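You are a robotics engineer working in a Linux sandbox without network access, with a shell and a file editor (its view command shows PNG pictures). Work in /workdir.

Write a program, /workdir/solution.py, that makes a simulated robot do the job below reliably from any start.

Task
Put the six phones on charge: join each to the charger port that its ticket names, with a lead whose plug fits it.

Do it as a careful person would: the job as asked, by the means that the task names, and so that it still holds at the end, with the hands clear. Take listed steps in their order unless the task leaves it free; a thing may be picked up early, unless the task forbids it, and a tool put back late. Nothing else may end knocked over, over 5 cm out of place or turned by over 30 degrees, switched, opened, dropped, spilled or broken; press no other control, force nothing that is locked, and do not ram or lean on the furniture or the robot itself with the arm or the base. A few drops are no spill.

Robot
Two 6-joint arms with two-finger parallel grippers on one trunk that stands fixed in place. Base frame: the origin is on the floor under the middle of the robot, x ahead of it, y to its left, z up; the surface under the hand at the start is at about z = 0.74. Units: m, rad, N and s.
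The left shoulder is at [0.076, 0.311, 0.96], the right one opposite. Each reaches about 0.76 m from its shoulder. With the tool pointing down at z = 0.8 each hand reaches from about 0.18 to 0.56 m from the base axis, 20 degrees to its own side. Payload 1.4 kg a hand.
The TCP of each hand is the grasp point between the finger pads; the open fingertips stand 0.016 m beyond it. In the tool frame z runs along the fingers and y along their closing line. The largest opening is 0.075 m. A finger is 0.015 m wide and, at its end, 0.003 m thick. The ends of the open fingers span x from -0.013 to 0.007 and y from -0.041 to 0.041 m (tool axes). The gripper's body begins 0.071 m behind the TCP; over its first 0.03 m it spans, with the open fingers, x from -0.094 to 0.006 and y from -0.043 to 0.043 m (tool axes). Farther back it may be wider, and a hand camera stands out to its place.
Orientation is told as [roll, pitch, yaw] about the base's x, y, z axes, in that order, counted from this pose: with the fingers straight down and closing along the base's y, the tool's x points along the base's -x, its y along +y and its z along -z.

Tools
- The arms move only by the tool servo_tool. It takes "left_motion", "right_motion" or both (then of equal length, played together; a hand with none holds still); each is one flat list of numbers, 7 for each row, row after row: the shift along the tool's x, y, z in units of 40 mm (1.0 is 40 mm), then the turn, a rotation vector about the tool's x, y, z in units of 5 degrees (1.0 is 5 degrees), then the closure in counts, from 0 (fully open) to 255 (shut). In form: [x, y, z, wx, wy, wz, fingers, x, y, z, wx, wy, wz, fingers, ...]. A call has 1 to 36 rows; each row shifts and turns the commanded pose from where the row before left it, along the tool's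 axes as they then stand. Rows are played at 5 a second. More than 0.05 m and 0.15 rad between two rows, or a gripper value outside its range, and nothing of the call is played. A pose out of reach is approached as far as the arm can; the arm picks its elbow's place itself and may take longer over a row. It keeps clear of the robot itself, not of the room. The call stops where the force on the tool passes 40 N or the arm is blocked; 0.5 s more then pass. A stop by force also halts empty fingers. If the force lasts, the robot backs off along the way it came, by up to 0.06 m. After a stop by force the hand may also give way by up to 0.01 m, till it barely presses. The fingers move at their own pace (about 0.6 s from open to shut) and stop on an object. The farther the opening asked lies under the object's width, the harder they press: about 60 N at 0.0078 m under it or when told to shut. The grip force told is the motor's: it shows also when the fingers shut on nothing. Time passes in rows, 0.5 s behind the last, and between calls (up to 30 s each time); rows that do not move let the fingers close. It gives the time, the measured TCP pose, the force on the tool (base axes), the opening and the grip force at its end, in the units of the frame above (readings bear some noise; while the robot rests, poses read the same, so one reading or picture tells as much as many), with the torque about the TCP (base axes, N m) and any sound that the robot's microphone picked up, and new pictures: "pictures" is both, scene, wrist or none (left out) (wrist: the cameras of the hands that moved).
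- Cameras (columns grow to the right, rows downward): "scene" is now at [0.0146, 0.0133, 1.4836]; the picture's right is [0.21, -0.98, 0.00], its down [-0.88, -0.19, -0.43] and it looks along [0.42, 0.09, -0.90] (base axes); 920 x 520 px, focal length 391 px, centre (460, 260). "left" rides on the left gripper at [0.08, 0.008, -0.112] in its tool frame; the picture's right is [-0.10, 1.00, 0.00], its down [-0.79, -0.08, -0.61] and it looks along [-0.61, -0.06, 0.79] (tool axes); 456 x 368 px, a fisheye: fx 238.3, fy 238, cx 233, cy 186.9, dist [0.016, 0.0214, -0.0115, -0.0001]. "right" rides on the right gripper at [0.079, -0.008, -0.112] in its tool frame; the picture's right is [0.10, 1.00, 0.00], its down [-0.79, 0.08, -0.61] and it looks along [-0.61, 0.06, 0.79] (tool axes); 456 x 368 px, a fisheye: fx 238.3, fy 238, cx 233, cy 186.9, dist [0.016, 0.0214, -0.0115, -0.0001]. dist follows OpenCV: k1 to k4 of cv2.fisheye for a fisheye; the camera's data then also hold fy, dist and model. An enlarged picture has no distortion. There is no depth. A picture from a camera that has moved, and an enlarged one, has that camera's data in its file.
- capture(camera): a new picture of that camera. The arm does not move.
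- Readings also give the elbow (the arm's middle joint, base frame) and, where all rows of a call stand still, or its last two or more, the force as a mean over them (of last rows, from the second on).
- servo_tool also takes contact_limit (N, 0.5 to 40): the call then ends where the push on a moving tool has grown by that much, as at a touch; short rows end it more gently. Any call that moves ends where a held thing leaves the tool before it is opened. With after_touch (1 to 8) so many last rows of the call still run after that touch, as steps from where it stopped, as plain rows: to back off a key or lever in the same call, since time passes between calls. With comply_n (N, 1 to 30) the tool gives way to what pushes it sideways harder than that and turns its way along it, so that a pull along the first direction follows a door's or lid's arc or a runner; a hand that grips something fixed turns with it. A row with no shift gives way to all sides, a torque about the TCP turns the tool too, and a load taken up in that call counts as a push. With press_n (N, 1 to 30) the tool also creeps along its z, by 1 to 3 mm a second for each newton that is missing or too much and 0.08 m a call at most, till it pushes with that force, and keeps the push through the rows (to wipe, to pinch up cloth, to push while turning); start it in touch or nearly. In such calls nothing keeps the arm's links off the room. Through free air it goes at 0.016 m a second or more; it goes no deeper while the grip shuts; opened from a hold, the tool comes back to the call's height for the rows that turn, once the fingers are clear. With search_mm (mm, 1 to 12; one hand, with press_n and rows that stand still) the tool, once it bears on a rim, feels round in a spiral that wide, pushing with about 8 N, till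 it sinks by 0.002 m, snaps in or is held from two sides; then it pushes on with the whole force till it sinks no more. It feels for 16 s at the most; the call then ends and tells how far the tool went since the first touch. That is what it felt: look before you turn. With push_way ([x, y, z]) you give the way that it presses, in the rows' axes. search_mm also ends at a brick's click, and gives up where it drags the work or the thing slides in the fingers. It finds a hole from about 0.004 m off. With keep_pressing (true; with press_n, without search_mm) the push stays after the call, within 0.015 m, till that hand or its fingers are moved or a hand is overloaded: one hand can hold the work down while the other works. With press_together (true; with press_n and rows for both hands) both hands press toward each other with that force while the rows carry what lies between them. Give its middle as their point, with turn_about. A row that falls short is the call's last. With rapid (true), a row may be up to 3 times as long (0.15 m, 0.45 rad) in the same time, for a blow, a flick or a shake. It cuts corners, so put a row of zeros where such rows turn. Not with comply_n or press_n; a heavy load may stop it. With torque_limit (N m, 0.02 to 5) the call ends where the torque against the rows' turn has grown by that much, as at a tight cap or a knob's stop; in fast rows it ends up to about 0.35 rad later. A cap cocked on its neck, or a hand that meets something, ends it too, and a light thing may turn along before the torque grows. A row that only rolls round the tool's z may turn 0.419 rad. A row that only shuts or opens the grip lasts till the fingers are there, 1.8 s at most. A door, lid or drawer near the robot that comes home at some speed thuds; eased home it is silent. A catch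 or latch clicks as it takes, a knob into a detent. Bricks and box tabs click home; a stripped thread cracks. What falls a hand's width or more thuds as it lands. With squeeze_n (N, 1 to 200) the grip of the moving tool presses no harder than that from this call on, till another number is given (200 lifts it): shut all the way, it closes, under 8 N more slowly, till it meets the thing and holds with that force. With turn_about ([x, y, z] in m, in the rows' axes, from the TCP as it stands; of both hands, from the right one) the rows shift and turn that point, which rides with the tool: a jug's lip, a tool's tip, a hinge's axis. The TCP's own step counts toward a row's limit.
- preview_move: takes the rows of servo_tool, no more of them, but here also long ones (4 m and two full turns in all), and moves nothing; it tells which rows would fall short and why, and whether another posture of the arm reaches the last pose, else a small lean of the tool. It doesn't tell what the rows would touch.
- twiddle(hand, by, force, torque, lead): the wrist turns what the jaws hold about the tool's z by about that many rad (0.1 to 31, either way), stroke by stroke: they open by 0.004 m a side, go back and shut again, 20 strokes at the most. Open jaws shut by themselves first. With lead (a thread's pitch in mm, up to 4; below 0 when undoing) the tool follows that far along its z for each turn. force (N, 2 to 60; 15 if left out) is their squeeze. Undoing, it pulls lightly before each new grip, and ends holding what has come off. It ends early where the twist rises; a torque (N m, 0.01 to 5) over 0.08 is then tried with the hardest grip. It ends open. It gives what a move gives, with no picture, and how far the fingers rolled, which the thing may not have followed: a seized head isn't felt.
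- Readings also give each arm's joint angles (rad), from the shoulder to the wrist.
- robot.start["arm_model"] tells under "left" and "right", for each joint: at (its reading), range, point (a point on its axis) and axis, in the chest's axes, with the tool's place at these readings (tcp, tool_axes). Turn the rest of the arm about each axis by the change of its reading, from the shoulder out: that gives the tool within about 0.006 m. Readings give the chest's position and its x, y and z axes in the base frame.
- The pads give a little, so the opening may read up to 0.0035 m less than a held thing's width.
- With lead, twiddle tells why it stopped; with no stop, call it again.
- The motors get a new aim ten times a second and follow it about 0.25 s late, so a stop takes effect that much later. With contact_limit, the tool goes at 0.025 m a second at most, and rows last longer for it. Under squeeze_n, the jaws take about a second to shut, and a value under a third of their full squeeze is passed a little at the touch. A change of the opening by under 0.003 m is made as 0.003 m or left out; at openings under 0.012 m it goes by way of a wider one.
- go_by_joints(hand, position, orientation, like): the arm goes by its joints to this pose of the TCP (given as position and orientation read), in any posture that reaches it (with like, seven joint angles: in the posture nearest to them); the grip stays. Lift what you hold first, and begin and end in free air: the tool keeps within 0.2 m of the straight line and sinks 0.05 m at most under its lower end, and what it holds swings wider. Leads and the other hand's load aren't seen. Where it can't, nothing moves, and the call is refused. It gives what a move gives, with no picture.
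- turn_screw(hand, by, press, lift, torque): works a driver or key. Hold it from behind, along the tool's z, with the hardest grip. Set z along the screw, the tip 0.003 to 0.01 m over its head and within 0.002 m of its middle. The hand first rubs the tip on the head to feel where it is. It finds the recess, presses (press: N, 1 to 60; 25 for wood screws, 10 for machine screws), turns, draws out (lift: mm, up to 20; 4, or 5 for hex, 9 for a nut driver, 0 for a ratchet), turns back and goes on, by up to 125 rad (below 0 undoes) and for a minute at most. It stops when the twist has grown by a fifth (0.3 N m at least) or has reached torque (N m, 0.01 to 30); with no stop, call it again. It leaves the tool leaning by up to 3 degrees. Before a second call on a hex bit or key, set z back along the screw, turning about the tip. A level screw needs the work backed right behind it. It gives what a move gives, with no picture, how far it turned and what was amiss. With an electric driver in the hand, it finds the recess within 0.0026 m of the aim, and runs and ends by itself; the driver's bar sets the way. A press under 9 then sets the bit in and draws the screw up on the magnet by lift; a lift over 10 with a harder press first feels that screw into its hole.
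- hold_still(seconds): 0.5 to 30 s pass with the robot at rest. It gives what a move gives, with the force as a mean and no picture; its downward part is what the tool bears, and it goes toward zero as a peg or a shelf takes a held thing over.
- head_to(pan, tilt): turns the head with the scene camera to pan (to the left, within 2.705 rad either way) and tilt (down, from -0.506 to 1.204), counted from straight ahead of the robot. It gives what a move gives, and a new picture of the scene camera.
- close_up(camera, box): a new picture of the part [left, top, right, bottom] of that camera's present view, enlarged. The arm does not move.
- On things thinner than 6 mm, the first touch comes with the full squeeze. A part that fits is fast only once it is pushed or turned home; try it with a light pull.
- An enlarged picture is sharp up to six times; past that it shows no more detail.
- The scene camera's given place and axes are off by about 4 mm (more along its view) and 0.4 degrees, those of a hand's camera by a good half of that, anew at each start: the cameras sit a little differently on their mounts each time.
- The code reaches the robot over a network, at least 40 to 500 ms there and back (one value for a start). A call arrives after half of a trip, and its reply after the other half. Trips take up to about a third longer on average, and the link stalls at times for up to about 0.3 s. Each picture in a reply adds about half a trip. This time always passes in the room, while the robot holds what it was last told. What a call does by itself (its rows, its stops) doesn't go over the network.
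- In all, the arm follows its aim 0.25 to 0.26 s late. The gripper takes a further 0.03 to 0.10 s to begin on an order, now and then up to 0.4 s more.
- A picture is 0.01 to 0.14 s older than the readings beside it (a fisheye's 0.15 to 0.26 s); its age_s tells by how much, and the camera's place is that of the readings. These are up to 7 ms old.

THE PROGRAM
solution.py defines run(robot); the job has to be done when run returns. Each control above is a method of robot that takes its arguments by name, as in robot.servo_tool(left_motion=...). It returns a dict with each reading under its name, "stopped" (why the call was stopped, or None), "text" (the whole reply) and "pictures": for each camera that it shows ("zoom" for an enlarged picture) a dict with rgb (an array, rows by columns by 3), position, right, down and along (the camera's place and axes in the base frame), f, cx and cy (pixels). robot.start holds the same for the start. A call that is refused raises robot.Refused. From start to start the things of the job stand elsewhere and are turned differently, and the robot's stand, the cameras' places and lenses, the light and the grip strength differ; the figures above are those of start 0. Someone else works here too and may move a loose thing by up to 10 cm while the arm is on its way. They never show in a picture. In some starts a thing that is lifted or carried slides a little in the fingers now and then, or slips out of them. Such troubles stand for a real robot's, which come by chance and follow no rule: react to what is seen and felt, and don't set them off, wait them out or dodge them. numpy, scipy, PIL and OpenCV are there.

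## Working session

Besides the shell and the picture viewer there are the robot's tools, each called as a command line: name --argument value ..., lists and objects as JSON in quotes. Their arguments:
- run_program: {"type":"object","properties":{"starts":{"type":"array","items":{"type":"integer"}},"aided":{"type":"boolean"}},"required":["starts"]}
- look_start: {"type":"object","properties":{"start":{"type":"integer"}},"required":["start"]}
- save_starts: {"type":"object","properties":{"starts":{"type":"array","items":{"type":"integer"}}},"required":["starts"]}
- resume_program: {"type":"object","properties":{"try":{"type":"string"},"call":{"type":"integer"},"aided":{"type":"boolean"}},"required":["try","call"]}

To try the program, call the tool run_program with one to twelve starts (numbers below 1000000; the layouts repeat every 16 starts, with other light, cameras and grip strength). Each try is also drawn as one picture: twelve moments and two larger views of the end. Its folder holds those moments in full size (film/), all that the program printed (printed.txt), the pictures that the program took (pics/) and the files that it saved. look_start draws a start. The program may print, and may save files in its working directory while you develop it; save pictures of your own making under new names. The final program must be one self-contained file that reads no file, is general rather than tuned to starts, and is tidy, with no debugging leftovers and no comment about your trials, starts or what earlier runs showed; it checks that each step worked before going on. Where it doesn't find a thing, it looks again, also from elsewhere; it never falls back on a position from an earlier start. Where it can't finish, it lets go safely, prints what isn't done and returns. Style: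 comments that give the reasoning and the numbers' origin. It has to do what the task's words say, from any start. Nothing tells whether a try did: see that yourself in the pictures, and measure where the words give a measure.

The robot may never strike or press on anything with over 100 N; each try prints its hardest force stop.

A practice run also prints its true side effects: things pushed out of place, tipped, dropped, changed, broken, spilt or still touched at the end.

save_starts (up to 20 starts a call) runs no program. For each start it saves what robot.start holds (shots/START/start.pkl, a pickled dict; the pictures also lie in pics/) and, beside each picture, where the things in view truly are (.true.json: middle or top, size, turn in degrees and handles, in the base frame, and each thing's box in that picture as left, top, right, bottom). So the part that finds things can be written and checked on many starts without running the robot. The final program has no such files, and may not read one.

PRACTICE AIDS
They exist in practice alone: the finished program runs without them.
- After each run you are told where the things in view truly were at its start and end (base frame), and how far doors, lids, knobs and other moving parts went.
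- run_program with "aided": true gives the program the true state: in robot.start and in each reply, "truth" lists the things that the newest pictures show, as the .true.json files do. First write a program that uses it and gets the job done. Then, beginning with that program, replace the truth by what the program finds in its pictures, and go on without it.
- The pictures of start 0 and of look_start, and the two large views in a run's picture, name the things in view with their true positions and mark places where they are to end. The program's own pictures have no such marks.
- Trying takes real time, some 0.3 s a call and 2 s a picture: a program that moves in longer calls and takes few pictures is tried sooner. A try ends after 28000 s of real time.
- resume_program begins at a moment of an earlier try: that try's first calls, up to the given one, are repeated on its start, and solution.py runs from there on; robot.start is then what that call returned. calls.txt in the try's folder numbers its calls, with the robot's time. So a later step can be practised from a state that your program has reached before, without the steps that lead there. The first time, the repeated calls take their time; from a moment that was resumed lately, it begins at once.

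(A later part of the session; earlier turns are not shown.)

```bash
cd /workdir; cat src/b_station.py src/c_scene.py
```

```text
# ---------------------------------------------------------------- the station

# Sizes of the equipment, measured from pictures.
PORT_HEIGHT = 30.0                       # every port, on the charger and on the cradled phones
PORT_PITCH = 34.0
CHARGER_TOP, CHARGER_HALF = 50.0, 106.0
NUMBER_X, NUMBER_HALF = 21.85, (16.5, 14.0)  # black number plates on the charger's top
PHONE_TOP = 36.7
TICKET_HALF = (20.1, 19.1)
OPENING = {"wide": (6.7, 2.9), "small": (4.5, 1.45), "pin": (1.9, 1.9)}  # half width, half height


class Port:
    def __init__(self, name, kind, y):
        self.name, self.kind = name, kind
        self.place = np.array([0.0, y, PORT_HEIGHT])

    def edges(self):
        half_width, half_height = OPENING[self.kind]
        if self.kind != "pin":
            return panel_edges(self.place, Y * half_width, Z * half_height, 1)
        angles = np.arange(32) * np.pi / 16
        out = np.outer(np.cos(angles), Y) + np.outer(np.sin(angles), Z)
        return np.hstack([self.place + out * half_width, out, np.cross(out, X), np.ones((32, 1))])


def panel_edges(middle, first, second, sign):
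    """Samples of a rectangle's edges, kept off its corners: rows of point, outward direction,
    direction along the edge, and +1 where the outside is the brighter side, else -1."""
    rows = []
    for out, along in ((first, second), (-first, second), (second, first), (-second, first)):
        length = np.linalg.norm(along)
        for part in np.linspace(-0.65, 0.65, 7 if length > 4 else 4):
            rows.append(np.r_[middle + out + part * along, out / np.linalg.norm(out), along / length, sign])
    return np.array(rows)


class Station:
    """The charger and the phones in a row with it, as edges that a camera can be located by."""

    def __init__(self):
        self.charger = [Port(f"charger port {k + 1}", "wide", (2.5 - k) * PORT_PITCH) for k in range(6)]
        self.phones = []   # their ports
        self.tickets = []  # middles, in the order of the phones

    def edges(self):
        plates = [panel_edges(np.array([NUMBER_X, port.place[1], CHARGER_TOP]),
                              X * NUMBER_HALF[0], Y * NUMBER_HALF[1], 1) for port in self.charger]
        tickets = [panel_edges(middle, X * TICKET_HALF[0], Y * TICKET_HALF[1], -1) for middle in self.tickets]
        return np.vstack(plates + tickets + [port.edges() for port in self.charger + self.phones])

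    def locate(self, view, doubt, hidden=()):
        """Correct view.pose by the edges in sight. Returns the covariance left and the number
        of edge samples that agree, with the share that they make up of those in sight."""
        edges = self.edges()
        mask = view.cover(hidden)
        pixels = view.project(edges[:, :3])
        edges = edges[view.inside(pixels, 5) & (sample(mask, pixels[None])[0] == 0)]
        if len(edges) < 8:
            return doubt, 0, 0.0
        guess = inverse(view.pose)
        change, left, _, agree = fit_edges(view, guess, edges, doubt, (3.0, 2.0, 1.2, 0.7, 0.5),
                                           rough_change(view, edges, doubt))
        view.pose = inverse(guess @ motion(change))
        return left, agree.sum(), agree.mean()


def edge_normals(view, pose, edges):
    """Pixels of edge samples and their normals in the picture, pointing to the brighter side."""
    pixels, out, along = (view.pixels(carry(pose, edges[:, :3] + 0.1 * step))
                          for step in (0, edges[:, 3:6], edges[:, 6:9]))
    normals = (along - pixels)[:, ::-1] * (1, -1)
    normals *= (np.sign(np.sum(normals * (out - pixels), 1)) * edges[:, 9])[:, None]
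    return pixels, normals / (np.linalg.norm(normals, axis=1, keepdims=True) + 1e-12)


def fit_edges(view, guess, edges, doubt, reaches, change=np.zeros(6)):
    grey = view.rgb.mean(2)

    def outline(pose):
        return edges[:, :3], edge_normals(view, pose, edges)[1], None

    def find(pixels, normals, _, reach):
        line = profiles(grey, pixels, normals, reach + 4)
        slope = ndimage.gaussian_filter1d(line, 1.0, order=1)
        return steepest(slope, slope > 2.0 + 0.03 * line, reach)  # well above the cameras' grain

    return fit_pose(view, guess, doubt, outline, find, reaches, 0.4, change)


def rough_change(view, edges, doubt):
    """Where the edges fit the picture best, of all shifts, rolls and distances that the doubt allows.
    The search is done at one pixel to the millimetre."""
    guess, points = inverse(view.pose), edges[:, :3]
    middle, ahead = points.mean(0), view.pose[:3, 2]
    shrink = min(1.0, carry(guess, middle)[2] / view.f)
    slopes = np.stack([(view.pixels(carry(guess @ motion(step), points)) - view.project(points)) / 1e-4
                       for step in 1e-4 * np.eye(6)], -1)
    reach = int(np.clip(3 * shrink * np.sqrt(np.trace(slopes.mean(0) @ doubt @ slopes.mean(0).T)), 3, 45))
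    roll_steps = int(2.5 * np.sqrt(ahead @ doubt[3:, 3:] @ ahead) / DEG)
    towards = np.r_[ahead, np.cross(middle, ahead)]
    range_step = 0.025 * carry(guess, middle)[2]
    range_steps = int(2.5 * np.sqrt(towards @ doubt @ towards) / range_step)

    grey = np.log(cv2.resize(view.rgb.mean(2), None, fx=shrink, fy=shrink, interpolation=cv2.INTER_AREA) + 40)
    rise = np.stack([ndimage.gaussian_filter(grey, 1.0, order=order) for order in ((0, 1), (1, 0))], -1)
    rise = np.pad(np.clip(rise, -0.1, 0.1), ((2 * reach,) * 2, (2 * reach,) * 2, (0, 0)))
    windows = np.lib.stride_tricks.sliding_window_view(rise, (2 * reach + 1,) * 2, axis=(0, 1))
    best, wanted = -np.inf, None
    for roll in np.arange(-roll_steps, roll_steps + 1) * DEG:
        for farther in np.arange(-range_steps, range_steps + 1) * range_step:
            pose = guess @ rigid(middle + ahead * farther) @ turned(ahead, roll) @ rigid(-middle)
            pixels, normals = edge_normals(view, pose, edges)
            u, v = np.clip(((pixels + 0.5) * shrink).astype(int) + reach, 0, np.array(windows.shape[1::-1]) - 1).T
            score = np.tensordot(normals.astype(np.float32), windows[v, u], 2)
            if score.max() > best:
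                shift = np.array(np.unravel_index(score.argmax(), score.shape)[::-1]) - reach
                best, wanted = score.max(), pixels + shift / shrink
    slopes, weight = slopes.reshape(-1, 6), 10 * shrink ** 2 / len(points)
    return np.linalg.solve(np.linalg.inv(doubt) + weight * slopes.T @ slopes,
                           weight * slopes.T @ (wanted - view.project(points)).ravel())


# ---------------------------------------------------------------- the head camera

MAT_IN_BASE = 740.0  # the task gives the height of the surface


def best_match(image, template):
    """Score and middle (row, column) of the place where a template fits an image best."""
    score = cv2.matchTemplate(image, template.astype(np.float32), cv2.TM_CCOEFF_NORMED)
    at = np.unravel_index(score.argmax(), score.shape)
    return score[at], np.array(at) + (np.array(template.shape) - 1) / 2


def find_charger(view):
    """Pose of the station in the base frame, from the white top with its six black plates."""
    step = 2.0
    plan = lattice(np.arange(-10, 75, step), np.arange(-116, 117, step), CHARGER_TOP)
    template = (plan[..., 0] > -30) & (np.abs(plan[..., 1]) < CHARGER_HALF)
    on_plate = np.abs(plan[..., 1] % PORT_PITCH - PORT_PITCH / 2) < NUMBER_HALF[1]
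    template = template * (1 - 0.7 * (on_plate & (np.abs(plan[..., 0] - NUMBER_X) < NUMBER_HALF[0])))
    field = lattice(np.arange(-450, 450, step), np.arange(-550, 550, step), CHARGER_TOP)
    found = []
    for yaw in np.arange(-30, 31, 2) * DEG:
        frame = rigid((500, 0, MAT_IN_BASE)) @ turned(Z, yaw)
        score, at = best_match(flatten([view], carry(frame, field)).mean(2), template)
        found.append((score, frame @ rigid(field[0, 0] + np.r_[at * step, 0] - plan.mean((0, 1)))))
    score, pose = max(found, key=lambda pair: pair[0])
    return pose if score > 0.55 else None


def glyph(image):
    """The largest bright blot of a grey image, cut out and scaled to a common size."""
    labels, _ = ndimage.label(image > (np.percentile(image, 5) + np.percentile(image, 95)) / 2)
    largest = 1 + np.bincount(labels.ravel())[1:].argmax()
    rows, columns = ndimage.find_objects(labels)[largest - 1]
    middle, half = (columns.start + columns.stop - 1) / 2, (rows.stop - rows.start) * 0.35
    grid = lattice(np.linspace(rows.start, rows.stop - 1, 40), np.linspace(middle - half, middle + half, 28), 0)
    shape = cv2.GaussianBlur(sample((labels == largest).astype(np.float32), grid[..., 1::-1]), (0, 0), 1.0)
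    shape -= shape.mean()
    return shape.ravel() / np.linalg.norm(shape)


class Head:
    """The scene camera: surveys the station once and shows the mat whenever it is asked to."""

    def __init__(self, robot):
        self.robot = robot
        self.station = Station()
        self.overview = None
        self.correction = np.eye(4)  # from the base frame, as this camera has it, to the station frame
        self.jobs = []               # (a phone's port, the charger port that its ticket names)

    def zoom(self, point, width):
        """An enlarged picture that is about so many mm wide at a point."""
        self.overview.pose = self.correction @ self.overview.told
        size = self.overview.size
        half = np.maximum(width / 2 * self.overview.f / carry(inverse(self.overview.pose), point)[2], size[0] / 12)
        half = half * size / size[0]
        middle = np.clip(self.overview.project(point), half, size - half)
        box = [int(v) for v in np.r_[middle - half, middle + half]]
        return View(self.robot.close_up(camera="scene", box=box)["pictures"]["zoom"], self.correction)

    def survey(self):
        """Find the charger, the phones and their ports, and read the tickets."""
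        for pan, tilt in ((0.0, 0.95), (0.0, 0.85), (0.25, 0.95), (-0.25, 0.95), (0.0, 1.1)):
            self.overview = View(self.robot.head_to(pan=pan, tilt=tilt)["pictures"]["scene"])
            pose = find_charger(self.overview)
            if pose is None:
                continue
            self.station, self.correction = Station(), inverse(pose)
            self.register(self.zoom((20, 0, 40), 300), spread((6, 6, 6), (0.5, 0.5, 2)))
            views = [self.zoom((40, y, 40), 360) for y in (270, 0, -270)]
            self.find_phones(views)
            if len(self.station.phones) == 6 and self.read_tickets(views):
                return True
        return False

    def register(self, view, doubt):
        _, count, _ = self.station.locate(view, doubt)
        if count > 100:
            self.correction = view.pose @ inverse(view.told)

    def find_phones(self, views):
        """Each yellow ticket marks a phone; its port is in the end face, in line with the ticket."""
        plan = lattice(np.arange(10, 130, 0.5), np.arange(-440, 440, 0.5), PHONE_TOP)
        image = flatten(views, plan)
        yellow = image[..., :2].min(2) - image[..., 2]
        labels, _ = ndimage.label(ndimage.binary_fill_holes(yellow > 0.5 * np.percentile(yellow, 97)))
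        for rows, columns in reversed(sorted(ndimage.find_objects(labels), key=lambda box: box[1].start)):
            patch = plan[rows, columns].reshape(-1, 3)
            if np.abs(np.ptp(patch, axis=0)[:2] / 2 - TICKET_HALF).max() > 2.5:
                continue
            ticket = patch.mean(0)
            view = max(views, key=lambda v: -abs(v.project(ticket)[0] - v.size[0] / 2))
            port = self.find_port(view, ticket[1], len(self.station.phones) + 1)
            edges = panel_edges(ticket, X * TICKET_HALF[0], Y * TICKET_HALF[1], -1)
            shift = fit_edges(view, inverse(view.pose), edges, spread((2, 2, 0.01), 0.001), (1.5, 0.7))[0]
            self.station.phones.append(port)
            self.station.tickets.append(ticket + shift[:3])

    @staticmethod
    def find_port(view, y, number):
        """A dark opening in a light rim: flat for a small plug, round for a pin."""
        step = 0.2
        face = lattice(0, np.arange(-12, 12.1, step), np.arange(-6, 6.1, step))
        image = flatten([view], face + (0, y, PORT_HEIGHT)).min(2)
        near = np.abs(lattice(0, np.arange(-7, 7.1, step), np.arange(-3.6, 3.7, step))[..., 1:])
        outside = {"small": (near - OPENING["small"]).max(2), "pin": np.linalg.norm(near, axis=2) - OPENING["pin"][0]}
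        matches = {kind: best_match(image, ndimage.gaussian_filter((gap > 0) * (0.4 + 0.6 * (gap < 0.7)), 2))
                   for kind, gap in outside.items()}
        kind = max(matches, key=lambda k: matches[k][0])
        return Port(f"phone {number} from the left", kind, y + face[0, 0, 1] + matches[kind][1][0] * step)

    def read_tickets(self, views):
        """The tickets are in the type of the charger's own numbers, which so serve as patterns."""
        numbers = [glyph(flatten(views, lattice(np.arange(15, -15, -0.3), np.arange(12, -12, -0.3), 0)
                                 + (NUMBER_X, port.place[1], CHARGER_TOP)).mean(2)) for port in self.station.charger]
        written = [glyph(-flatten(views, lattice(np.arange(10, -19.5, -0.3), np.arange(14, -14, -0.3), 0)
                                  + ticket).mean(2)) for ticket in self.station.tickets]
        likeness = np.array(written) @ np.array(numbers).T
        phones, ports = linear_sum_assignment(-likeness)
        self.jobs = [(self.station.phones[i], self.station.charger[j]) for i, j in zip(phones, ports)]
        return likeness[phones, ports].min() > 0.6
```

```bash
cd /workdir; cat src/d_plugs.py src/e_arm.py
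```

```text
# ---------------------------------------------------------------- plugs and leads

class Shape:
    """A kind of plug. Its frame has the origin in the middle of the body's front face, which
    rests on the port when the plug is home, x along the metal tip and y across the flats."""

    def __init__(self, length, width, height, tip, tip_width, tip_height):
        self.length, self.width, self.height, self.tip = length, width, height, tip
        self.middle = np.array([-length / 2, 0, 0])
        self.body = np.vstack([self.ring(x, width - 2 * bevel, height - 2 * bevel, 0.3 * height - bevel)
                               for x, bevel in ((0, 0.75), (-0.75, 0), (0.75 - length, 0), (-length, 0.75))])
        self.metal = np.vstack([self.ring(x, tip_width, tip_height * taper, 0.2) for x, taper in
                                ((0, 1), (tip - 2, 1), (tip, 0.4))])
        self.sleeve = np.vstack([self.ring(-length, 6, 6, 3), self.ring(-length - 14, 4, 4, 2)])

    @staticmethod
    def ring(x, width, height, radius):
        """A cross-section with rounded corners."""
        angles = (np.arange(24) + 0.5) * np.pi / 12
        way = np.c_[np.cos(angles), np.sin(angles)]
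        return np.c_[np.full(24, x), np.sign(way) * (width / 2 - radius, height / 2 - radius) + way * radius]


SHAPES = {  # measured from pictures
    "wide": Shape(28.0, 16.0, 9.0, 9.0, 12.0, 4.8),
    "small": Shape(23.0, 12.0, 7.4, 6.0, 8.0, 2.6),
    "pin": Shape(23.0, 8.1, 8.1, 13.4, 3.0, 3.0),
}

# The leads' colours as multiples of the mat's, which takes out the light and the camera's cast.
COLOURS = {
    "black": (0.48, 0.46, 0.45), "white": (1.80, 1.78, 1.72), "teal": (0.50, 1.14, 1.10),
    "pink": (1.72, 1.02, 1.22), "brown": (0.97, 0.71, 0.53), "yellow": (1.70, 1.42, 0.45),
}
OPPONENTS = np.array([1, -0.5 + 0.866j, -0.5 - 0.866j])  # rgb to a plane with grey at 0 and hue as angle


def ramp(value, low, high):
    return np.clip((value - low) / (high - low), 0, 1)


def likeness(rgb, colour):
    """How much pixels, given as multiples of the mat's colour, look like a lead (0 to 1)."""
    light = rgb.mean(-1)
    tint = rgb @ OPPONENTS / (light + 0.1)
    if colour == "black":
        return ramp(light, 0.72, 0.58) * ramp(np.abs(tint), 0.35, 0.22)
    if colour == "white":
        return ramp(light, 1.15, 1.35) * ramp(np.abs(tint), 0.3, 0.2)
    own = np.array(COLOURS[colour])
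    tint = tint / (own @ OPPONENTS / (own.mean() + 0.1))
    return ramp(np.abs(tint), 0.3, 0.6) * ramp(np.abs(np.angle(tint)), 17 * DEG, 10 * DEG)


def contrast(rgb, colour):
    """A sum of the channels that is high on a lead; being linear, it keeps blurred edges in place."""
    if colour in ("black", "white"):
        return rgb.mean(-1) * (1 if colour == "white" else -1)
    own = np.array(COLOURS[colour]) @ OPPONENTS
    return (rgb @ OPPONENTS / own).real


def silhouette(view, pose, points):
    """Samples half a millimetre apart on the outline of a convex solid: the points, in the
    solid's frame, and their outward normals in the picture."""
    seen = carry(pose, points)
    pixels = view.pixels(seen)
    hull = cv2.convexHull(pixels.astype(np.float32), returnPoints=False).ravel()
    hull = np.r_[hull, hull[0]]
    sides = np.diff(pixels[hull], axis=0)
    way = np.r_[0, np.cumsum(np.linalg.norm(sides, axis=1))]
    at = np.arange(0, way[-1], 0.5 * view.f / seen[0, 2])
    normals = sides[np.searchsorted(way, at, "right") - 1][:, ::-1] * (1, -1)
    samples = np.column_stack([np.interp(at, way, points[hull, k]) for k in range(3)])
    return samples, normals / np.linalg.norm(normals, axis=1, keepdims=True)


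def fit_plug(view, mat, colour, kind, guess, doubt, reaches, hidden=()):
    """Fit a plug's body to its outline; poses are in the station frame. Returns the pose, its
    covariance and the share of the outline that agrees."""
    rgb, mask, shape = view.rgb / mat, view.cover(hidden), SHAPES[kind]

    def outline(pose):
        points, normals = silhouette(view, pose, shape.body)
        pixels = view.pixels(carry(pose, points))
        sleeve = cv2.convexHull(view.pixels(carry(pose, shape.sleeve)).astype(np.float32))
        keep = view.inside(pixels, 3) & (sample(mask, pixels[None])[0] == 0)
        keep &= [cv2.pointPolygonTest(sleeve, pixel, False) < 0 for pixel in pixels]
        return points[keep], normals[keep], None

    def find(pixels, normals, _, reach):
        line = profiles(rgb, pixels, normals, reach + 4)
        slope = -ndimage.gaussian_filter1d(contrast(line, colour), 1.0, order=1)
        inner, outer = np.roll(line, 3, 1), np.roll(line, -3, 1)
        if colour == "white":  # the hand's shadow dims it to the mat's grey, so ask only for no tint
            fits = (inner.mean(-1) > 0.6) & (np.abs(inner @ OPPONENTS) < 0.25 * inner.mean(-1))
        elif colour == "black":
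            fits = likeness(inner, colour) > 0.5
        else:
            fits = (likeness(inner, colour) > 0.4) & (contrast(outer, colour) < 0.6 * contrast(inner, colour))
        return steepest(slope, fits & (slope > 0.015), reach)

    in_camera = inverse(view.pose) @ guess
    change, left, points, agree = fit_pose(view, in_camera, doubt, outline, find, reaches, 0.5)
    SHOW('plug', view, guess @ motion(change), points, agree)
    return guess @ motion(change), left, agree.mean() if len(agree) else 0.0


def template(kind, yaw):
    """What a plug that lies on the mat looks like in a plan of 1 mm cells, about its body's middle:
    the lead's colour on the body and the sleeve, and none in a band around the body."""
    shape = SHAPES[kind]
    x, y, _ = np.moveaxis(carry(turned(Z, -yaw), lattice(np.arange(-36, 37), np.arange(-36, 37), 0)), -1, 0)
    beyond = np.maximum(np.abs(x) - shape.length / 2 - 1, np.abs(y) - shape.width / 2)
    body = beyond < -0.5
    sleeve = (x < -shape.length / 2 - 3) & (x > -shape.length / 2 - 19) & (np.abs(y) < 1.6)
    band = (beyond > 2) & (beyond < 5) & ((x > 0) | (np.abs(y) > 4.5))
    return (0.8 * body / body.sum() + 0.2 * sleeve / sleeve.sum() - 1.2 * band / band.sum()).astype(np.float32)


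def plug_candidates(mask, kind):
    """Places in a plan where the body of such a plug may lie: (score, row, column, yaw), best first."""
    thick = cv2.distanceTransform((cv2.blur(mask, (3, 3)) > 0.5).astype(np.uint8), cv2.DIST_L2, 5) > 2.9
    padded, found = np.pad(mask, 50), []
    yaws = np.arange(-180, 180, 7.5) * DEG
    templates = [template(kind, yaw) for yaw in yaws]
    for rows, columns in ndimage.find_objects(ndimage.label(ndimage.binary_dilation(thick, iterations=3))[0]):
        window = padded[rows.start + 10:rows.stop + 90, columns.start + 10:columns.stop + 90]
        score = np.array([cv2.matchTemplate(window, pattern, cv2.TM_CCORR) for pattern in templates])
        top = score.max(0)
        for row, column in zip(*np.nonzero((top == ndimage.maximum_filter(top, 13)) & (top > 0.35))):
            found.append((top[row, column], rows.start + row - 4, columns.start + column - 4,
                          yaws[score[:, row, column].argmax()]))
    return sorted(found, reverse=True)


# ---------------------------------------------------------------- the arms

JOINTS = [0, 1, 3, 4, 5, 6]  # the third entry of the readings is no joint
FINGERS_DOWN = np.diag([-1.0, 1, -1])
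# How far friction and sag leave each joint behind its command, going up and going down (rad).
LAG_UP = np.array([0.0065, 0.019, 0.011, 0.017, 0.012, 0.009])
LAG_DOWN = np.array([0.005, 0.027, 0.014, 0.014, 0.012, 0.008])
STIFFNESS = 1000 * np.array([80, 80, 80, 10, 10, 10.0])  # of the joints' servos, measured (N mm/rad)
FULL_OPENING = 75.0
FINGERTIP = np.array([5.8, 0, 16.0])  # the fingers end at their rear edge (tool frame)
# What sets the true hand off the read one: the joints' zeros and scales, their play, the arm's foot
# and the camera's mount. The spreads add up to the millimetres and degrees that the task states.
ZERO, SCALE, PLAY, FOOT, MOUNT = (slice(k, k + 6) for k in range(0, 30, 6))
ERROR_SPREAD = np.r_[np.array([0.6, 0.9, 0.9, 2.2, 2.0, 3.0]) * DEG, [0.015] * 6, [0.002] * 3, [0.003] * 3,
                     [7.0] * 3, [1.0 * DEG] * 3, [2.3] * 3, [0.25 * DEG] * 3]
MIDDLE_POSTURE = np.array([0, 0.9, 1.6, 0.5, 1.57, 0])


def hand_pose(point, yaw, tilt):
    """A tool pose with the fingers tilted forward from straight down, then turned about the vertical."""
    return rigid(point) @ turned(Z, yaw) @ turned(Y, -tilt) @ rigid(turn=FINGERS_DOWN)


class Chain:
    """An arm's kinematics in the base frame, as its readings have them."""

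    def __init__(self, start, side):
        model = start["arm_model"][side]
        chest = rigid(1000 * np.array(start["chest position"]),
                      Rotation.from_matrix(np.transpose(start["chest axes"])).as_matrix())
        axes = np.array(model["axis"])[JOINTS] @ chest[:3, :3].T
        self.axes = axes / np.linalg.norm(axes, axis=1, keepdims=True)
        self.points = carry(chest, 1000 * np.array(model["point"])[JOINTS])
        self.rest = np.array(model["at"])[JOINTS]
        self.limits = np.array(model["range"])[JOINTS]
        self.tool = chest @ rigid(1000 * np.array(model["tcp"]),
                                  Rotation.from_matrix(np.transpose(model["tool_axes"])).as_matrix())

    def forward(self, joints):
        """The tool's pose and its Jacobian."""
        pose, axes, points = np.eye(4), [], []
        turns = Rotation.from_rotvec(self.axes * (joints - self.rest)[:, None]).as_matrix()
        for axis, point, turn in zip(self.axes, self.points, turns):
            axes.append(pose[:3, :3] @ axis)
            points.append(carry(pose, point))
            pose = pose @ rigid(point - turn @ point, turn)
        pose = pose @ self.tool
        return pose, np.vstack([np.cross(axes, pose[:3, 3] - np.array(points)).T, np.transpose(axes)])

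    def solve(self, goal, joints):
        """The joints nearest to the given ones that put the tool at the goal, or None."""
        for _ in range(25):
            pose, jacobian = self.forward(joints)
            error = np.r_[goal[:3, 3] - pose[:3, 3], as_six(goal @ inverse(pose))[3:]]
            step = np.linalg.lstsq(jacobian, error, rcond=None)[0]
            if np.abs(step).max() < 1e-6:
                return joints
            joints = np.clip(joints + step * min(1, 0.4 / np.abs(step).max()), *self.limits.T)
        return None


class Arm:
    """One arm, moved in the station frame. A Kalman filter learns from every picture of the station
    how the true hand differs from the read one; moves lead the goal by the joints' known lag."""

    def __init__(self, robot, side):
        self.robot, self.side = robot, side
        self.sign = 1 if side == "left" else -1
        self.chain = Chain(robot.start, side)
        self.foot = np.eye(4)  # the base frame in the station frame
        self.errors, self.doubt = np.zeros(30), np.diag(ERROR_SPREAD ** 2)
        self.joints = self.chain.rest
        self.read(robot.start)
        self.command = self.reading
        self.closure = 0.0
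        self.clicked = False
        self.lens = robot.start["pictures"][side]
        self.mount = inverse(self.reading) @ camera_pose(self.lens)

    def read(self, reply):
        turn = Rotation.from_euler("xyz", reply[self.side + "_orientation"]).as_matrix() @ FINGERS_DOWN
        self.opening = 1000 * reply[self.side + "_grip_width"]
        self.follow(rigid(1000 * np.array(reply[self.side + "_position"]), turn),
                    np.array(reply[self.side + "_joint angles"])[JOINTS])

    def follow(self, reading, roughly):
        self.reading = reading
        joints = self.chain.solve(reading, roughly)  # the pose is told more finely than the angles
        joints = roughly if joints is None else joints
        # What a picture showed of a joint's play fades as that joint moves on.
        fade = np.ones(30)
        fade[PLAY] = np.exp(-np.abs(joints - self.joints) / 0.015)
        self.errors = self.errors * fade
        self.doubt = self.doubt * np.outer(fade, fade) + np.diag((1 - fade ** 2) * ERROR_SPREAD ** 2)
        self.joints = joints

    def base(self, errors):
        shoulder = self.chain.points[0]
        return self.foot @ rigid(shoulder) @ motion(errors[FOOT]) @ rigid(-shoulder)

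    def true_pose(self, errors):
        joints = self.joints + errors[ZERO] + errors[PLAY] + errors[SCALE] * (self.joints - MIDDLE_POSTURE)
        return self.base(errors) @ self.chain.forward(joints)[0]

    @property
    def pose(self):
        return self.true_pose(self.errors)

    def joints_for(self, goal, near=None):
        """The readings at which the true tool is at a goal, or None if it is out of reach."""
        errors = self.errors
        joints = self.chain.solve(inverse(self.base(errors)) @ goal, MIDDLE_POSTURE if near is None else near)
        if joints is None:
            return None
        return (joints - errors[ZERO] - errors[PLAY] + errors[SCALE] * MIDDLE_POSTURE) / (1 + errors[SCALE])

    def reaches(self, goal):
        """Whether the goal leaves every joint, the elbow above all, room to correct and to push."""
        joints = self.joints_for(goal)
        return joints is not None and joints[2] > 0.5 and np.abs(joints - self.chain.limits.T).min() > 0.12

    def play(self, commands, hold=1):
        """Run through commanded poses (base frame). Returns whether no stop ended it."""
        rows = []
        for command in commands:
            six = as_six(inverse(self.command) @ command)
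            count = int(max(np.linalg.norm(six[:3]) / 48, np.linalg.norm(six[3:]) / 0.145)) + 1  # a row's limits
            for k in range(count, 0, -1):
                following = between(self.command, command, 1 / k)
                six = as_six(inverse(self.command) @ following)
                rows.append([*(six[:3] / 40), *(six[3:] / (5 * DEG)), self.closure])
                self.command = following
        rows += [[0] * 6 + [self.closure]] * hold
        for k in range(0, len(rows), 36):
            reply = self.robot.servo_tool(**{self.side + "_motion": np.ravel(rows[k:k + 36]).astype(float).tolist()})
            self.read(reply)
            self.clicked |= "click" in str(reply.get("heard"))
            if reply["stopped"]:
                DBG('stopped:', reply["stopped"])
                self.command = self.reading  # a stop drops what was commanded
                return False
        return True

    def lead(self, joints, travel):
        """The joint commands that leave the arm at `joints` after this travel."""
        way = np.clip(travel / 0.003, -1, 1)
        return joints + (LAG_UP - LAG_DOWN) / 2 + way * (LAG_UP + LAG_DOWN) / 2

    def move(self, *goals, speed=30.0, hold=3):
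        """Take the true tool through the goals along straight lines, at about so many mm a row.
        It slows down towards the end, as the links ring after a sudden stop."""
        commands, pose, joints = [], self.pose, self.joints
        for goal in goals:
            six = as_six(inverse(pose) @ goal)
            count = int(max(np.linalg.norm(six[:3]) / speed, np.linalg.norm(six[3:]) / 0.11)) + 1
            parts = np.arange(1, count + 1) / count
            if goal is goals[-1]:
                parts = np.r_[parts[:-1], 1 - np.array([0.5, 0.2, 0.05, 0]) / count]
            for part, share in zip(parts, np.diff(parts, prepend=0)):
                following = self.joints_for(between(pose, goal, part), joints)
                if following is None:
                    raise Setback("out of reach")
                commands.append(self.chain.forward(self.lead(following, (following - joints) / share))[0])
                joints = following
            pose = goal
        if not self.play(commands, hold):
            raise Setback("the arm was stopped")

    def press(self, goal, point, forces, towards=None, hold=0):
        """Lean on something at a point of the tool with one force after the other. Each joint is
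        commanded past the goal by what its soft servo needs for its share of the force, and by its
        lag on the way from the present pose to the goal, or on to another pose."""
        joints, aim = (self.joints_for(pose, self.joints) for pose in (goal, goal if towards is None else towards))
        if joints is None or aim is None:
            raise Setback("out of reach")
        pose, jacobian = self.chain.forward(joints)
        loads = np.asarray(forces) @ self.foot[:3, :3]
        torques = np.hstack([loads, np.cross(pose[:3, :3] @ point, loads)]) @ jacobian
        led = self.lead(joints, aim - self.joints)
        return self.play([self.chain.forward(led + torque / STIFFNESS)[0] for torque in torques], hold)

    def grip(self, opening):
        self.closure = float(np.clip(255 * (1 - opening / FULL_OPENING), 0, 255))
        self.play([], hold=2)

    def park(self):
        """High and to the side, where the head camera sees past the arm."""
        place = [0.25, 0.5 * self.sign, 1.0]
        joints = self.chain.solve(hand_pose(1000 * np.array(place), 0, 0), MIDDLE_POSTURE)
        reply = self.robot.go_by_joints(hand=self.side, position=place, orientation=[0, 0, 0],
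                                        like=np.insert(joints, 2, 0).tolist())
        self.read(reply)
        self.command = self.reading if reply["stopped"] else hand_pose(1000 * np.array(place), 0, 0)

    def camera(self, errors):
        return self.true_pose(errors) @ self.mount @ motion(errors[MOUNT])

    def look(self, point, width):
        """An enlarged picture from the hand's camera that is about so many mm wide at a point."""
        seen = carry(inverse(self.camera(self.errors)), point)
        lens, size = self.lens, np.array(self.lens["rgb"].shape[1::-1])
        angle = np.arctan2(np.linalg.norm(seen[:2]), seen[2])
        radius = lens["f"] * angle * (1 + np.dot(lens["dist"], angle ** np.arange(2, 10, 2)))
        middle = (lens["cx"], lens["cy"]) + radius * seen[:2] / np.linalg.norm(seen[:2])
        half = np.clip(lens["f"] * np.arctan(width / 2 / np.linalg.norm(seen)), size[0] / 12, size[1] / 2)
        middle = np.clip(middle, half, size - half)
        reply = self.robot.close_up(camera=self.side, box=[int(v) for v in np.r_[middle - half, middle + half]])
        view = View(reply["pictures"]["zoom"])
        self.follow(view.told @ inverse(self.mount), self.joints)
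        view.pose = self.camera(self.errors)
        return view

    def fingers(self, spare=0.5):
        """Convex solids that hold the two fingers, with so many mm to spare (station frame)."""
        pose, solids = self.pose, []
        for sign in (1, -1):
            levels = [corners((front, 6.5), sign * (self.opening / 2 + np.array([0.5 - spare, thick + spare])), [z])
                      for front, thick, z in ((1, 3.6, 16 + spare), (-22, 8.5, -3), (-30, 13, -14), (-85, 45, -70))]
            solids += [carry(pose, np.vstack(levels[k:k + 2])) for k in range(3)]
        return solids

    def locate(self, view, station, hidden=(), least=25):
        """Correct the arm's model by the station's edges in a picture just taken."""
        before = self.camera(self.errors)
        slopes = np.transpose([as_six(self.camera(self.errors + step) @ inverse(before)) / 1e-5
                               for step in 1e-5 * np.eye(30)])
        doubt = slopes @ self.doubt @ slopes.T
        left, count, share = station.locate(view, doubt, self.fingers(0.5 if self.doubt[MOUNT, MOUNT][0, 0] < 1 else 4) + list(hidden))
        good = count >= least and share > 0.4
        if good:
            gain = self.doubt @ slopes.T @ np.linalg.inv(doubt)
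            for _ in range(3):  # the first corrections are too large to be linear
                self.errors = self.errors + gain @ as_six(view.pose @ inverse(self.camera(self.errors)))
            self.doubt = self.doubt - gain @ (doubt - left) @ gain.T
        view.pose = self.camera(self.errors)
        SHOW('locate', self, view, station, hidden, before, doubt, count, share)
        return good

    def find_fingertips(self, view):
        """Correct the camera's mount by where the dark fingertips end before a light ground."""
        misses, slopes = [], []
        for sign in (1, -1):
            tip = FINGERTIP + Y * sign * (self.opening / 2 + 2.15)
            down = np.cross(Y, tip - self.mount[:3, 3])
            down /= np.linalg.norm(down)
            grid = lattice(np.arange(-14, 9, 0.1), np.arange(-11, 11, 0.1), 0)
            points = tip + grid[..., :1] * down + grid[..., 1:2] * Y
            grey = flatten([view], carry(self.pose, points)).mean(2)
            dark = cv2.morphologyEx((grey < np.percentile(grey, [3, 70]).mean()).astype(np.uint8),
                                    cv2.MORPH_OPEN, np.ones((12, 12)))
            labels, _ = ndimage.label(dark)
            if not labels[0].any():
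                return False
            rows, columns = np.nonzero(labels == np.bincount(labels[0])[1:].argmax() + 1)
            end = columns[rows > rows.max() - 10]
            SHOW('image', 'tip', np.dstack([grey] * 3) + 40 * (labels > 0)[..., None] * X)
            if rows.max() > len(grey) - 10 or not 20 < np.ptp(end) < 60:  # the end is 3 mm thick
                return False
            found = points[rows.max(), int(end.mean())]
            for way in (down, Y):
                across = np.cross(np.cross(tip - self.mount[:3, 3], way), tip - self.mount[:3, 3])
                across /= np.linalg.norm(across)
                misses.append(across @ (tip - found))
                lever, across = carry(inverse(self.mount), tip), across @ self.mount[:3, :3]
                slopes.append(np.r_[np.zeros(MOUNT.start), across, np.cross(lever, across)])
        slopes = np.array(slopes)
        gain = self.doubt @ slopes.T @ np.linalg.inv(slopes @ self.doubt @ slopes.T + 0.15 ** 2 * np.eye(4))
        self.errors, self.doubt = self.errors + gain @ misses, self.doubt - gain @ slopes @ self.doubt
        DBG('tips', self.side, np.array(misses), 'mount', self.errors[MOUNT][:3], self.errors[MOUNT][3:] / DEG)
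        return True
```

```bash
cd /workdir; cat src/f_table.py src/g_hand.py src/h_job.py
```

```text
# ---------------------------------------------------------------- what lies on the mat

class Plug:
    def __init__(self, colour, kind, pose):
        self.colour, self.kind, self.shape, self.pose = colour, kind, SHAPES[kind], pose

    @property
    def middle(self):
        return carry(self.pose, self.shape.middle)

    def __str__(self):
        return f"{self.colour} {self.kind} plug"


class Table:
    """The mat as the head camera sees it now: a plan of 1 mm cells with a mask for each lead."""

    PLAN = lattice(np.arange(-400.0, -4), np.arange(-560.0, 560), 5)

    def __init__(self, head, spots):
        self.views = [head.zoom((x, y, 0), 460) for x, y in spots]
        image = flatten(self.views, self.PLAN)
        shown = image.any(2)
        self.mat = np.median(image[150:, 200:-200][shown[150:, 200:-200]], axis=0)
        # The table's wooden edge has the colour of a lead: keep to the hull of the mat's largest patch.
        plain = cv2.morphologyEx((np.abs(image / self.mat - 1).max(2) < 0.2).astype(np.uint8), cv2.MORPH_OPEN, np.ones((3, 3)))
        labels, _ = ndimage.label(cv2.morphologyEx(plain, cv2.MORPH_CLOSE, np.ones((7, 7))))
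        patch = (labels == np.bincount(labels.ravel())[1:].argmax() + 1).astype(np.uint8)
        self.ground = cv2.fillConvexPoly(patch, cv2.convexHull(cv2.findNonZero(patch)), 1)
        self.masks = {colour: (likeness(image / self.mat, colour) * shown * self.ground).astype(np.float32) for colour in COLOURS}
        for port in head.station.phones:  # the cradles are as dark as a lead
            self.masks["black"][(self.PLAN[..., 0] > -13) & (np.abs(self.PLAN[..., 1] - port.place[1]) < 55)] = 0

    def sightings(self, colour, kind):
        """Where such a plug may lie, with how well its outline fits there."""
        shape, found = SHAPES[kind], []
        for score, row, column, yaw in plug_candidates(self.masks[colour], kind)[:3]:
            middle = self.PLAN[row, column] * (1, 1, 0) + Z * shape.height / 2
            view = max(self.views, key=lambda v: np.minimum(v.project(middle), v.size - v.project(middle)).min())
            fits = [fit_plug(view, self.mat, colour, kind, rigid(middle) @ turned(Z, yaw) @ rigid(X * shift - shape.middle),
                             spread((3, 1.5, 0.3), (3, 2, 6)), (3, 2, 1, 1)) for shift in (-4, 0, 4)]
            pose, _, share = max(fits, key=lambda fit: fit[2])
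            found.append((share + 0.5 * score, Plug(colour, kind, pose)))
        return found

    def plugs(self, colour, kinds):
        """The loose plugs of a lead: at most a wide one and one for a phone."""
        found = sorted((pair for kind in kinds for pair in self.sightings(colour, kind)), key=lambda pair: -pair[0])
        DBG(colour, [(p.kind, round(float(q), 2), p.middle[:2].round().tolist(), round(heading(p.pose) / DEG)) for q, p in found[:5]])
        taken = []
        for quality, plug in found:
            if quality > 0.8 and all((plug.kind == "wide") != (other.kind == "wide")
                                     and np.linalg.norm(plug.middle - other.middle) > 9 for other in taken):
                taken.append(plug)
        return taken


# ---------------------------------------------------------------- handling a plug

TILT = 30 * DEG  # forward, so that the hand reaches the ports and its fingers clear the charger's top
CLEAR = 110.0    # height of the TCP on its way across the table
CARRY = 70.0     # and with a plug, so as to lift little of the lead
RUB = 3.5
GRIP_AT = 0.65   # where the fingertips take a plug's body, as a share of its length from the front


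def grasp_pose(plug):
    """The tool pose with the fingertips on the mat on either side of a plug."""
    spot = carry(plug.pose, -GRIP_AT * plug.shape.length * X) * (1, 1, 0)
    return hand_pose(spot, heading(plug.pose), TILT) @ rigid(-FINGERTIP)


def raised(pose, height):
    return rigid(Z * (height - pose[2, 3])) @ pose


class Hand(Arm):
    """An arm at work: picks a plug off the mat, keeps track of how it sits, and plugs it in."""

    def __init__(self, robot, side):
        super().__init__(robot, side)
        self.station = None
        self.mat = None   # the mat's colour in this hand's camera
        self.plug = None  # what the fingers hold, its pose in the camera's frame

    def calibrate(self, head):
        """Look at the station from all round, so that the filter learns the arm's errors."""
        self.station, self.foot = head.station, head.correction
        sign = self.sign
        self.move(hand_pose((-150, sign * 200, 130), 0, TILT), hand_pose((-100, sign * 20, 75), 0, TILT))
        self.locate(self.look((10, 0, 40), 260), self.station)
        self.move(hand_pose((-50, 0, 56), 0, TILT))
        self.locate(self.look((0, 0, 35), 240), self.station)
        view = self.look(carry(self.pose, (0, 0, 10)), 110)
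        self.locate(view, self.station)
        self.find_fingertips(view)
        for place, yaw, aim in (((-60, 250, 60), 0, 250), ((-140, 200, 60), -35, 60), ((-130, 60, 60), 35, 170)):
            self.move(hand_pose(np.multiply(place, (1, sign, 1)), sign * yaw * DEG, TILT))
            view = self.look((10, sign * aim, 35), 240)
            self.locate(view, self.station)
        ground = carry(self.pose @ rigid(turn=FINGERS_DOWN) @ turned(Y, TILT), lattice(np.arange(10, 60), np.arange(-25, 25), 0))
        self.mat = np.median(flatten([view], ground * (1, 1, 0)).reshape(-1, 3), axis=0)
        DBG('mat', self.mat)

    def withdraw(self):
        if self.pose[2, 3] < CLEAR:
            self.move(raised(self.pose, CLEAR), hold=0)
        self.park()

    def pick(self, plug):
        shape = plug.shape
        goal = grasp_pose(plug)
        self.closure = 255 * (1 - (shape.width + 14) / FULL_OPENING)
        self.move(raised(goal, CLEAR), rigid(-12 * plug.pose[:3, 0]) @ raised(goal, 52))
        self.locate(self.look(plug.middle + (40, 0, 30), 260), self.station)
        for doubt, reaches in (((3, 3, 1.2), (6, 4, 2, 1, 0.6)), ((1.5, 1.5, 1), (2.5, 1.5, 1, 0.6))):
            view = self.look(plug.middle, 70)
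            pose, _, share = fit_plug(view, self.mat, plug.colour, plug.kind, plug.pose, spread(doubt, (3, 3, 5)), reaches)
            DBG('see', plug, 'share %.2f' % share, as_six(inverse(plug.pose) @ pose) / np.r_[1, 1, 1, [DEG] * 3])
            if share < 0.4:
                raise Setback(f"the {plug} is not where it was seen")
            plug.pose = pose
            goal = grasp_pose(plug)
            self.move(raised(goal, 30))
        self.move(rigid(-2 * Z) @ goal, speed=8, hold=0)
        self.press(rigid(-2 * Z) @ goal, FINGERTIP, [-2 * Z], hold=2)
        DBG('down', as_six(inverse(goal) @ self.pose) / np.r_[1, 1, 1, [DEG] * 3], 'z', carry(self.pose, FINGERTIP)[2])
        self.grip(0)
        DBG('grip', self.opening)
        if abs(self.opening - (shape.width - 1.1)) > 1.5:
            self.grip(shape.width + 10)
            raise Setback(f"the fingers closed on something else than the {plug}")
        # The pads turn the plug into line with them and to their middle, and the fingertips are on the mat.
        hand = self.pose
        pitch = -np.arcsin(plug.pose[2, 0])
        spot = carry(hand, carry(inverse(hand), plug.middle) * (1, 0, 1))
        spot[2] = carry(hand, FINGERTIP)[2] + shape.height / 2 + abs(pitch) * shape.length / 2
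        lying = rigid(spot) @ turned(Z, np.arctan2(-hand[0, 1], hand[1, 1])) @ turned(Y, pitch) @ rigid(-shape.middle)
        self.plug = Plug(plug.colour, plug.kind, inverse(self.camera(self.errors)) @ lying)
        self.sitting = spread((2, 0.3, 0.6), (2, 1.5, 1))
        self.measure(self.look(plug.middle, 45), (4, 2.5, 1.5, 0.8, 0.5))
        self.move(raised(hand, CARRY), speed=20, hold=0)

    def held(self):
        """The held plug's pose in the station frame."""
        return self.camera(self.errors) @ self.plug.pose

    def holding_at(self, pose):
        """The tool pose that puts the held plug at a pose."""
        return pose @ inverse(self.held()) @ self.pose

    def measure(self, view, reaches):
        guess = self.held()
        doubt = self.sitting + spread((0.3, 0.1, 0.2), (0.3, 0.5, 0.2))
        pose, self.sitting, share = fit_plug(view, self.mat, self.plug.colour, self.plug.kind, guess, doubt, reaches, self.fingers(0.1))
        DBG('in hand share %.2f' % share, as_six(inverse(guess) @ pose) / np.r_[1, 1, 1, [DEG] * 3], 'sd', np.sqrt(np.diag(self.sitting)) / np.r_[1, 1, 1, [DEG] * 3])
        self.plug.pose = inverse(view.pose) @ pose

    def tip(self, port):
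        """Where the held plug's tip is, counted from a port's mouth."""
        return carry(self.held(), self.plug.shape.tip * X) - port.place

    def sight(self, port, width):
        shape = self.plug.shape
        view = self.look(port.place if width > 100 else carry(self.held(), (-5, 0, 3)), width)
        pose = self.held()
        solids = [carry(pose, corners((-shape.length - 15, 1), np.array([-1, 1]) * (shape.width / 2 + 1), np.array([-1, 1]) * (shape.height / 2 + 0.3))), carry(pose, shape.metal)]
        self.locate(view, self.station, solids, least=7)
        return view

    def at_port(self, port, x, y=0.0, z=0.0):
        """The tool pose that holds the plug straight with its tip so far from a port's mouth."""
        return self.holding_at(rigid(port.place + (x - self.plug.shape.tip, y, z)))

    def lean(self, goal, forces, towards=None):
        point = carry(inverse(self.pose) @ self.held(), self.plug.shape.tip * X)
        return self.press(goal, point, forces, towards)

    def scrub(self, port, half_width, half_height):
        """Rub the tip up the face in a zigzag under a light push. It is tapered, so that it
        drops into the mouth where it passes within a millimetre, and then stays there."""
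        sideways, upwards = {1: 0.8, -1: -0.8}, 0.0
        for count, z in enumerate(np.arange(-half_height, half_height + 0.1, 0.6)):
            side = (-1) ** count
            y, before = side * half_width, self.tip(port)
            force = np.array([RUB, sideways[side], upwards])
            if not self.lean(self.at_port(port, 0.5, y, z), [force] * 2, self.at_port(port, 0.5, y, z + 1.5)):
                return
            tip = self.tip(port)
            DBG('scrub %.1f %.1f' % (y, z), tip, force)
            # The side forces make up for the tip's friction and for what the joints' lag is off by.
            sideways[side] = np.clip(sideways[side] + 0.15 * (y - tip[1]), -2.5, 2.5)
            upwards = np.clip(upwards + 0.15 * (z - tip[2]), -2.5, 2.5)
            if tip[0] > 4.5:
                return

    def push(self, port, force):
        """Push towards home and ease off again, all in one call: a pause under load counts as blocked."""
        depth = self.plug.shape.tip
        self.clicked = False
        forces = np.r_[np.linspace(RUB, force, 7), force, np.linspace(force, 1, 4)[1:]]
        self.lean(self.at_port(port, depth - 2), np.outer(forces, X))
        DBG('pushed', force, self.tip(port), self.clicked)
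        return self.clicked

    def insert(self, port):
        shape = self.plug.shape
        for attempt in range(4):
            stage = hand_pose((-80, port.place[1], CARRY), 0, 5 * DEG)
            self.move(stage)
            self.measure(self.look(carry(self.held(), shape.middle), 45), (4, 2.5, 1.5, 0.8, 0.5))
            self.move(self.at_port(port, -35, 0, 15), self.at_port(port, -12, 0, 0))
            self.sight(port, 230)
            self.move(self.at_port(port, -4, 1.5 * self.sign, -2.5), speed=6)
            self.measure(self.sight(port, 70), (1.5, 0.8, 0.5))
            DBG('before', self.tip(port))
            self.move(self.at_port(port, -1, 0, -3), hold=0)
            self.scrub(port, 2.5 + 0.5 * attempt, 2.4 + 0.3 * attempt)
            self.sight(port, 70)
            home = self.push(port, 21 + attempt)
            if not home and self.tip(port)[0] > 4:
                home = self.push(port, 26)
            DBG('RESULT', self.plug, attempt, self.tip(port), home)
            if home:
                break
            self.sight(port, 70)
            self.move(self.at_port(port, -15), speed=8, hold=0)
        else:
            raise Setback(f"the {self.plug} does not go into {port.name}")
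        self.let_go()
        self.look(port.place, 90)

    def let_go(self):
        """Open no wider than needed, as the cradles' posts stand close by, and rise off the plug."""
        self.press(self.pose, FINGERTIP, [0 * X])
        self.grip(self.opening + 6)
        self.plug = None
        self.move(rigid((-5, 0, 30)) @ self.pose, speed=10, hold=0)


# ---------------------------------------------------------------- the job

NEAR_SPOTS = [(-125, 215), (-125, -215)]


class Job:
    def __init__(self, robot):
        self.head = Head(robot)
        self.hands = [Hand(robot, side) for side in ("left", "right")]
        self.filled = {}   # port: the colour of the lead in it
        self.failures = {}

    def open_moves(self, table):
        """Each loose plug with the port that it belongs in."""
        moves, fresh = [], []
        for colour in COLOURS:
            job = next((job for job in self.head.jobs if colour in map(self.filled.get, job)), None)
            if job is None:
                plugs = {plug.kind: plug for plug in table.plugs(colour, SHAPES)}
                if plugs.keys() - {"wide"}:
                    fresh.append(plugs)
            else:
                moves += [(plug, port) for port in job if port not in self.filled
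                          for plug in table.plugs(colour, [port.kind])]
        free = [job for job in self.head.jobs if not self.filled.keys() & set(job)]
        if fresh and free:
            cost = np.array([[(plugs[phone.kind].middle[1] - phone.place[1]) ** 2 if phone.kind in plugs else 1e9
                              for phone, _ in free] for plugs in fresh])
            for i, j in zip(*linear_sum_assignment(cost)):
                if cost[i, j] < 1e9:
                    moves += [(fresh[i][port.kind], port) for port in free[j] if port.kind in fresh[i]]
        return moves

    def choose(self, moves):
        def cost(move):
            plug, port = move
            covered = sum(other is not plug and other.middle[0] > -140 and abs(other.middle[1] - port.place[1]) < 45
                          for other, _ in moves)
            early = plug.kind == "wide" and plug.colour not in self.filled.values()
            return covered + 1.5 * early + 2 * self.failures.get(port, 0) - plug.middle[0] / 300
        return min(moves, key=cost)

    def work(self):
        for hand in self.hands:
            hand.park()
        self.head.survey()
        for hand in self.hands:
            hand.calibrate(self.head)
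            hand.withdraw()
        for _ in range(18):
            table = Table(self.head, NEAR_SPOTS)
            SHOW('image', 'plan', flatten(table.views, table.PLAN)[::-1, ::-1][:330, 100:-100])
            moves = self.open_moves(table)
            if not moves:
                break
            plug, port = self.choose(moves)
            hands = sorted(self.hands, key=lambda hand: -hand.sign * (plug.middle[1] + port.place[1]))
            hands = [hand for hand in hands if hand.reaches(grasp_pose(plug)) and hand.reaches(hand_pose(port.place + (-18, 0, 12), 0, TILT))]
            DBG('MOVE', plug, plug.middle.round(), round(heading(plug.pose) / DEG), port.name, [hand.side for hand in hands])
            try:
                if not hands:
                    raise Setback("no hand reaches")
                hand = hands[0]
                hand.pick(plug)
                hand.insert(port)
                self.filled[port] = plug.colour
            except Setback as setback:
                DBG('SETBACK', setback)
                self.failures[port] = self.failures.get(port, 0) + 1
                if hand.plug:
                    hand.let_go()
            hand.withdraw()
        DBG('DONE', len(self.filled))


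def run(robot):
    Job(robot).work()
```

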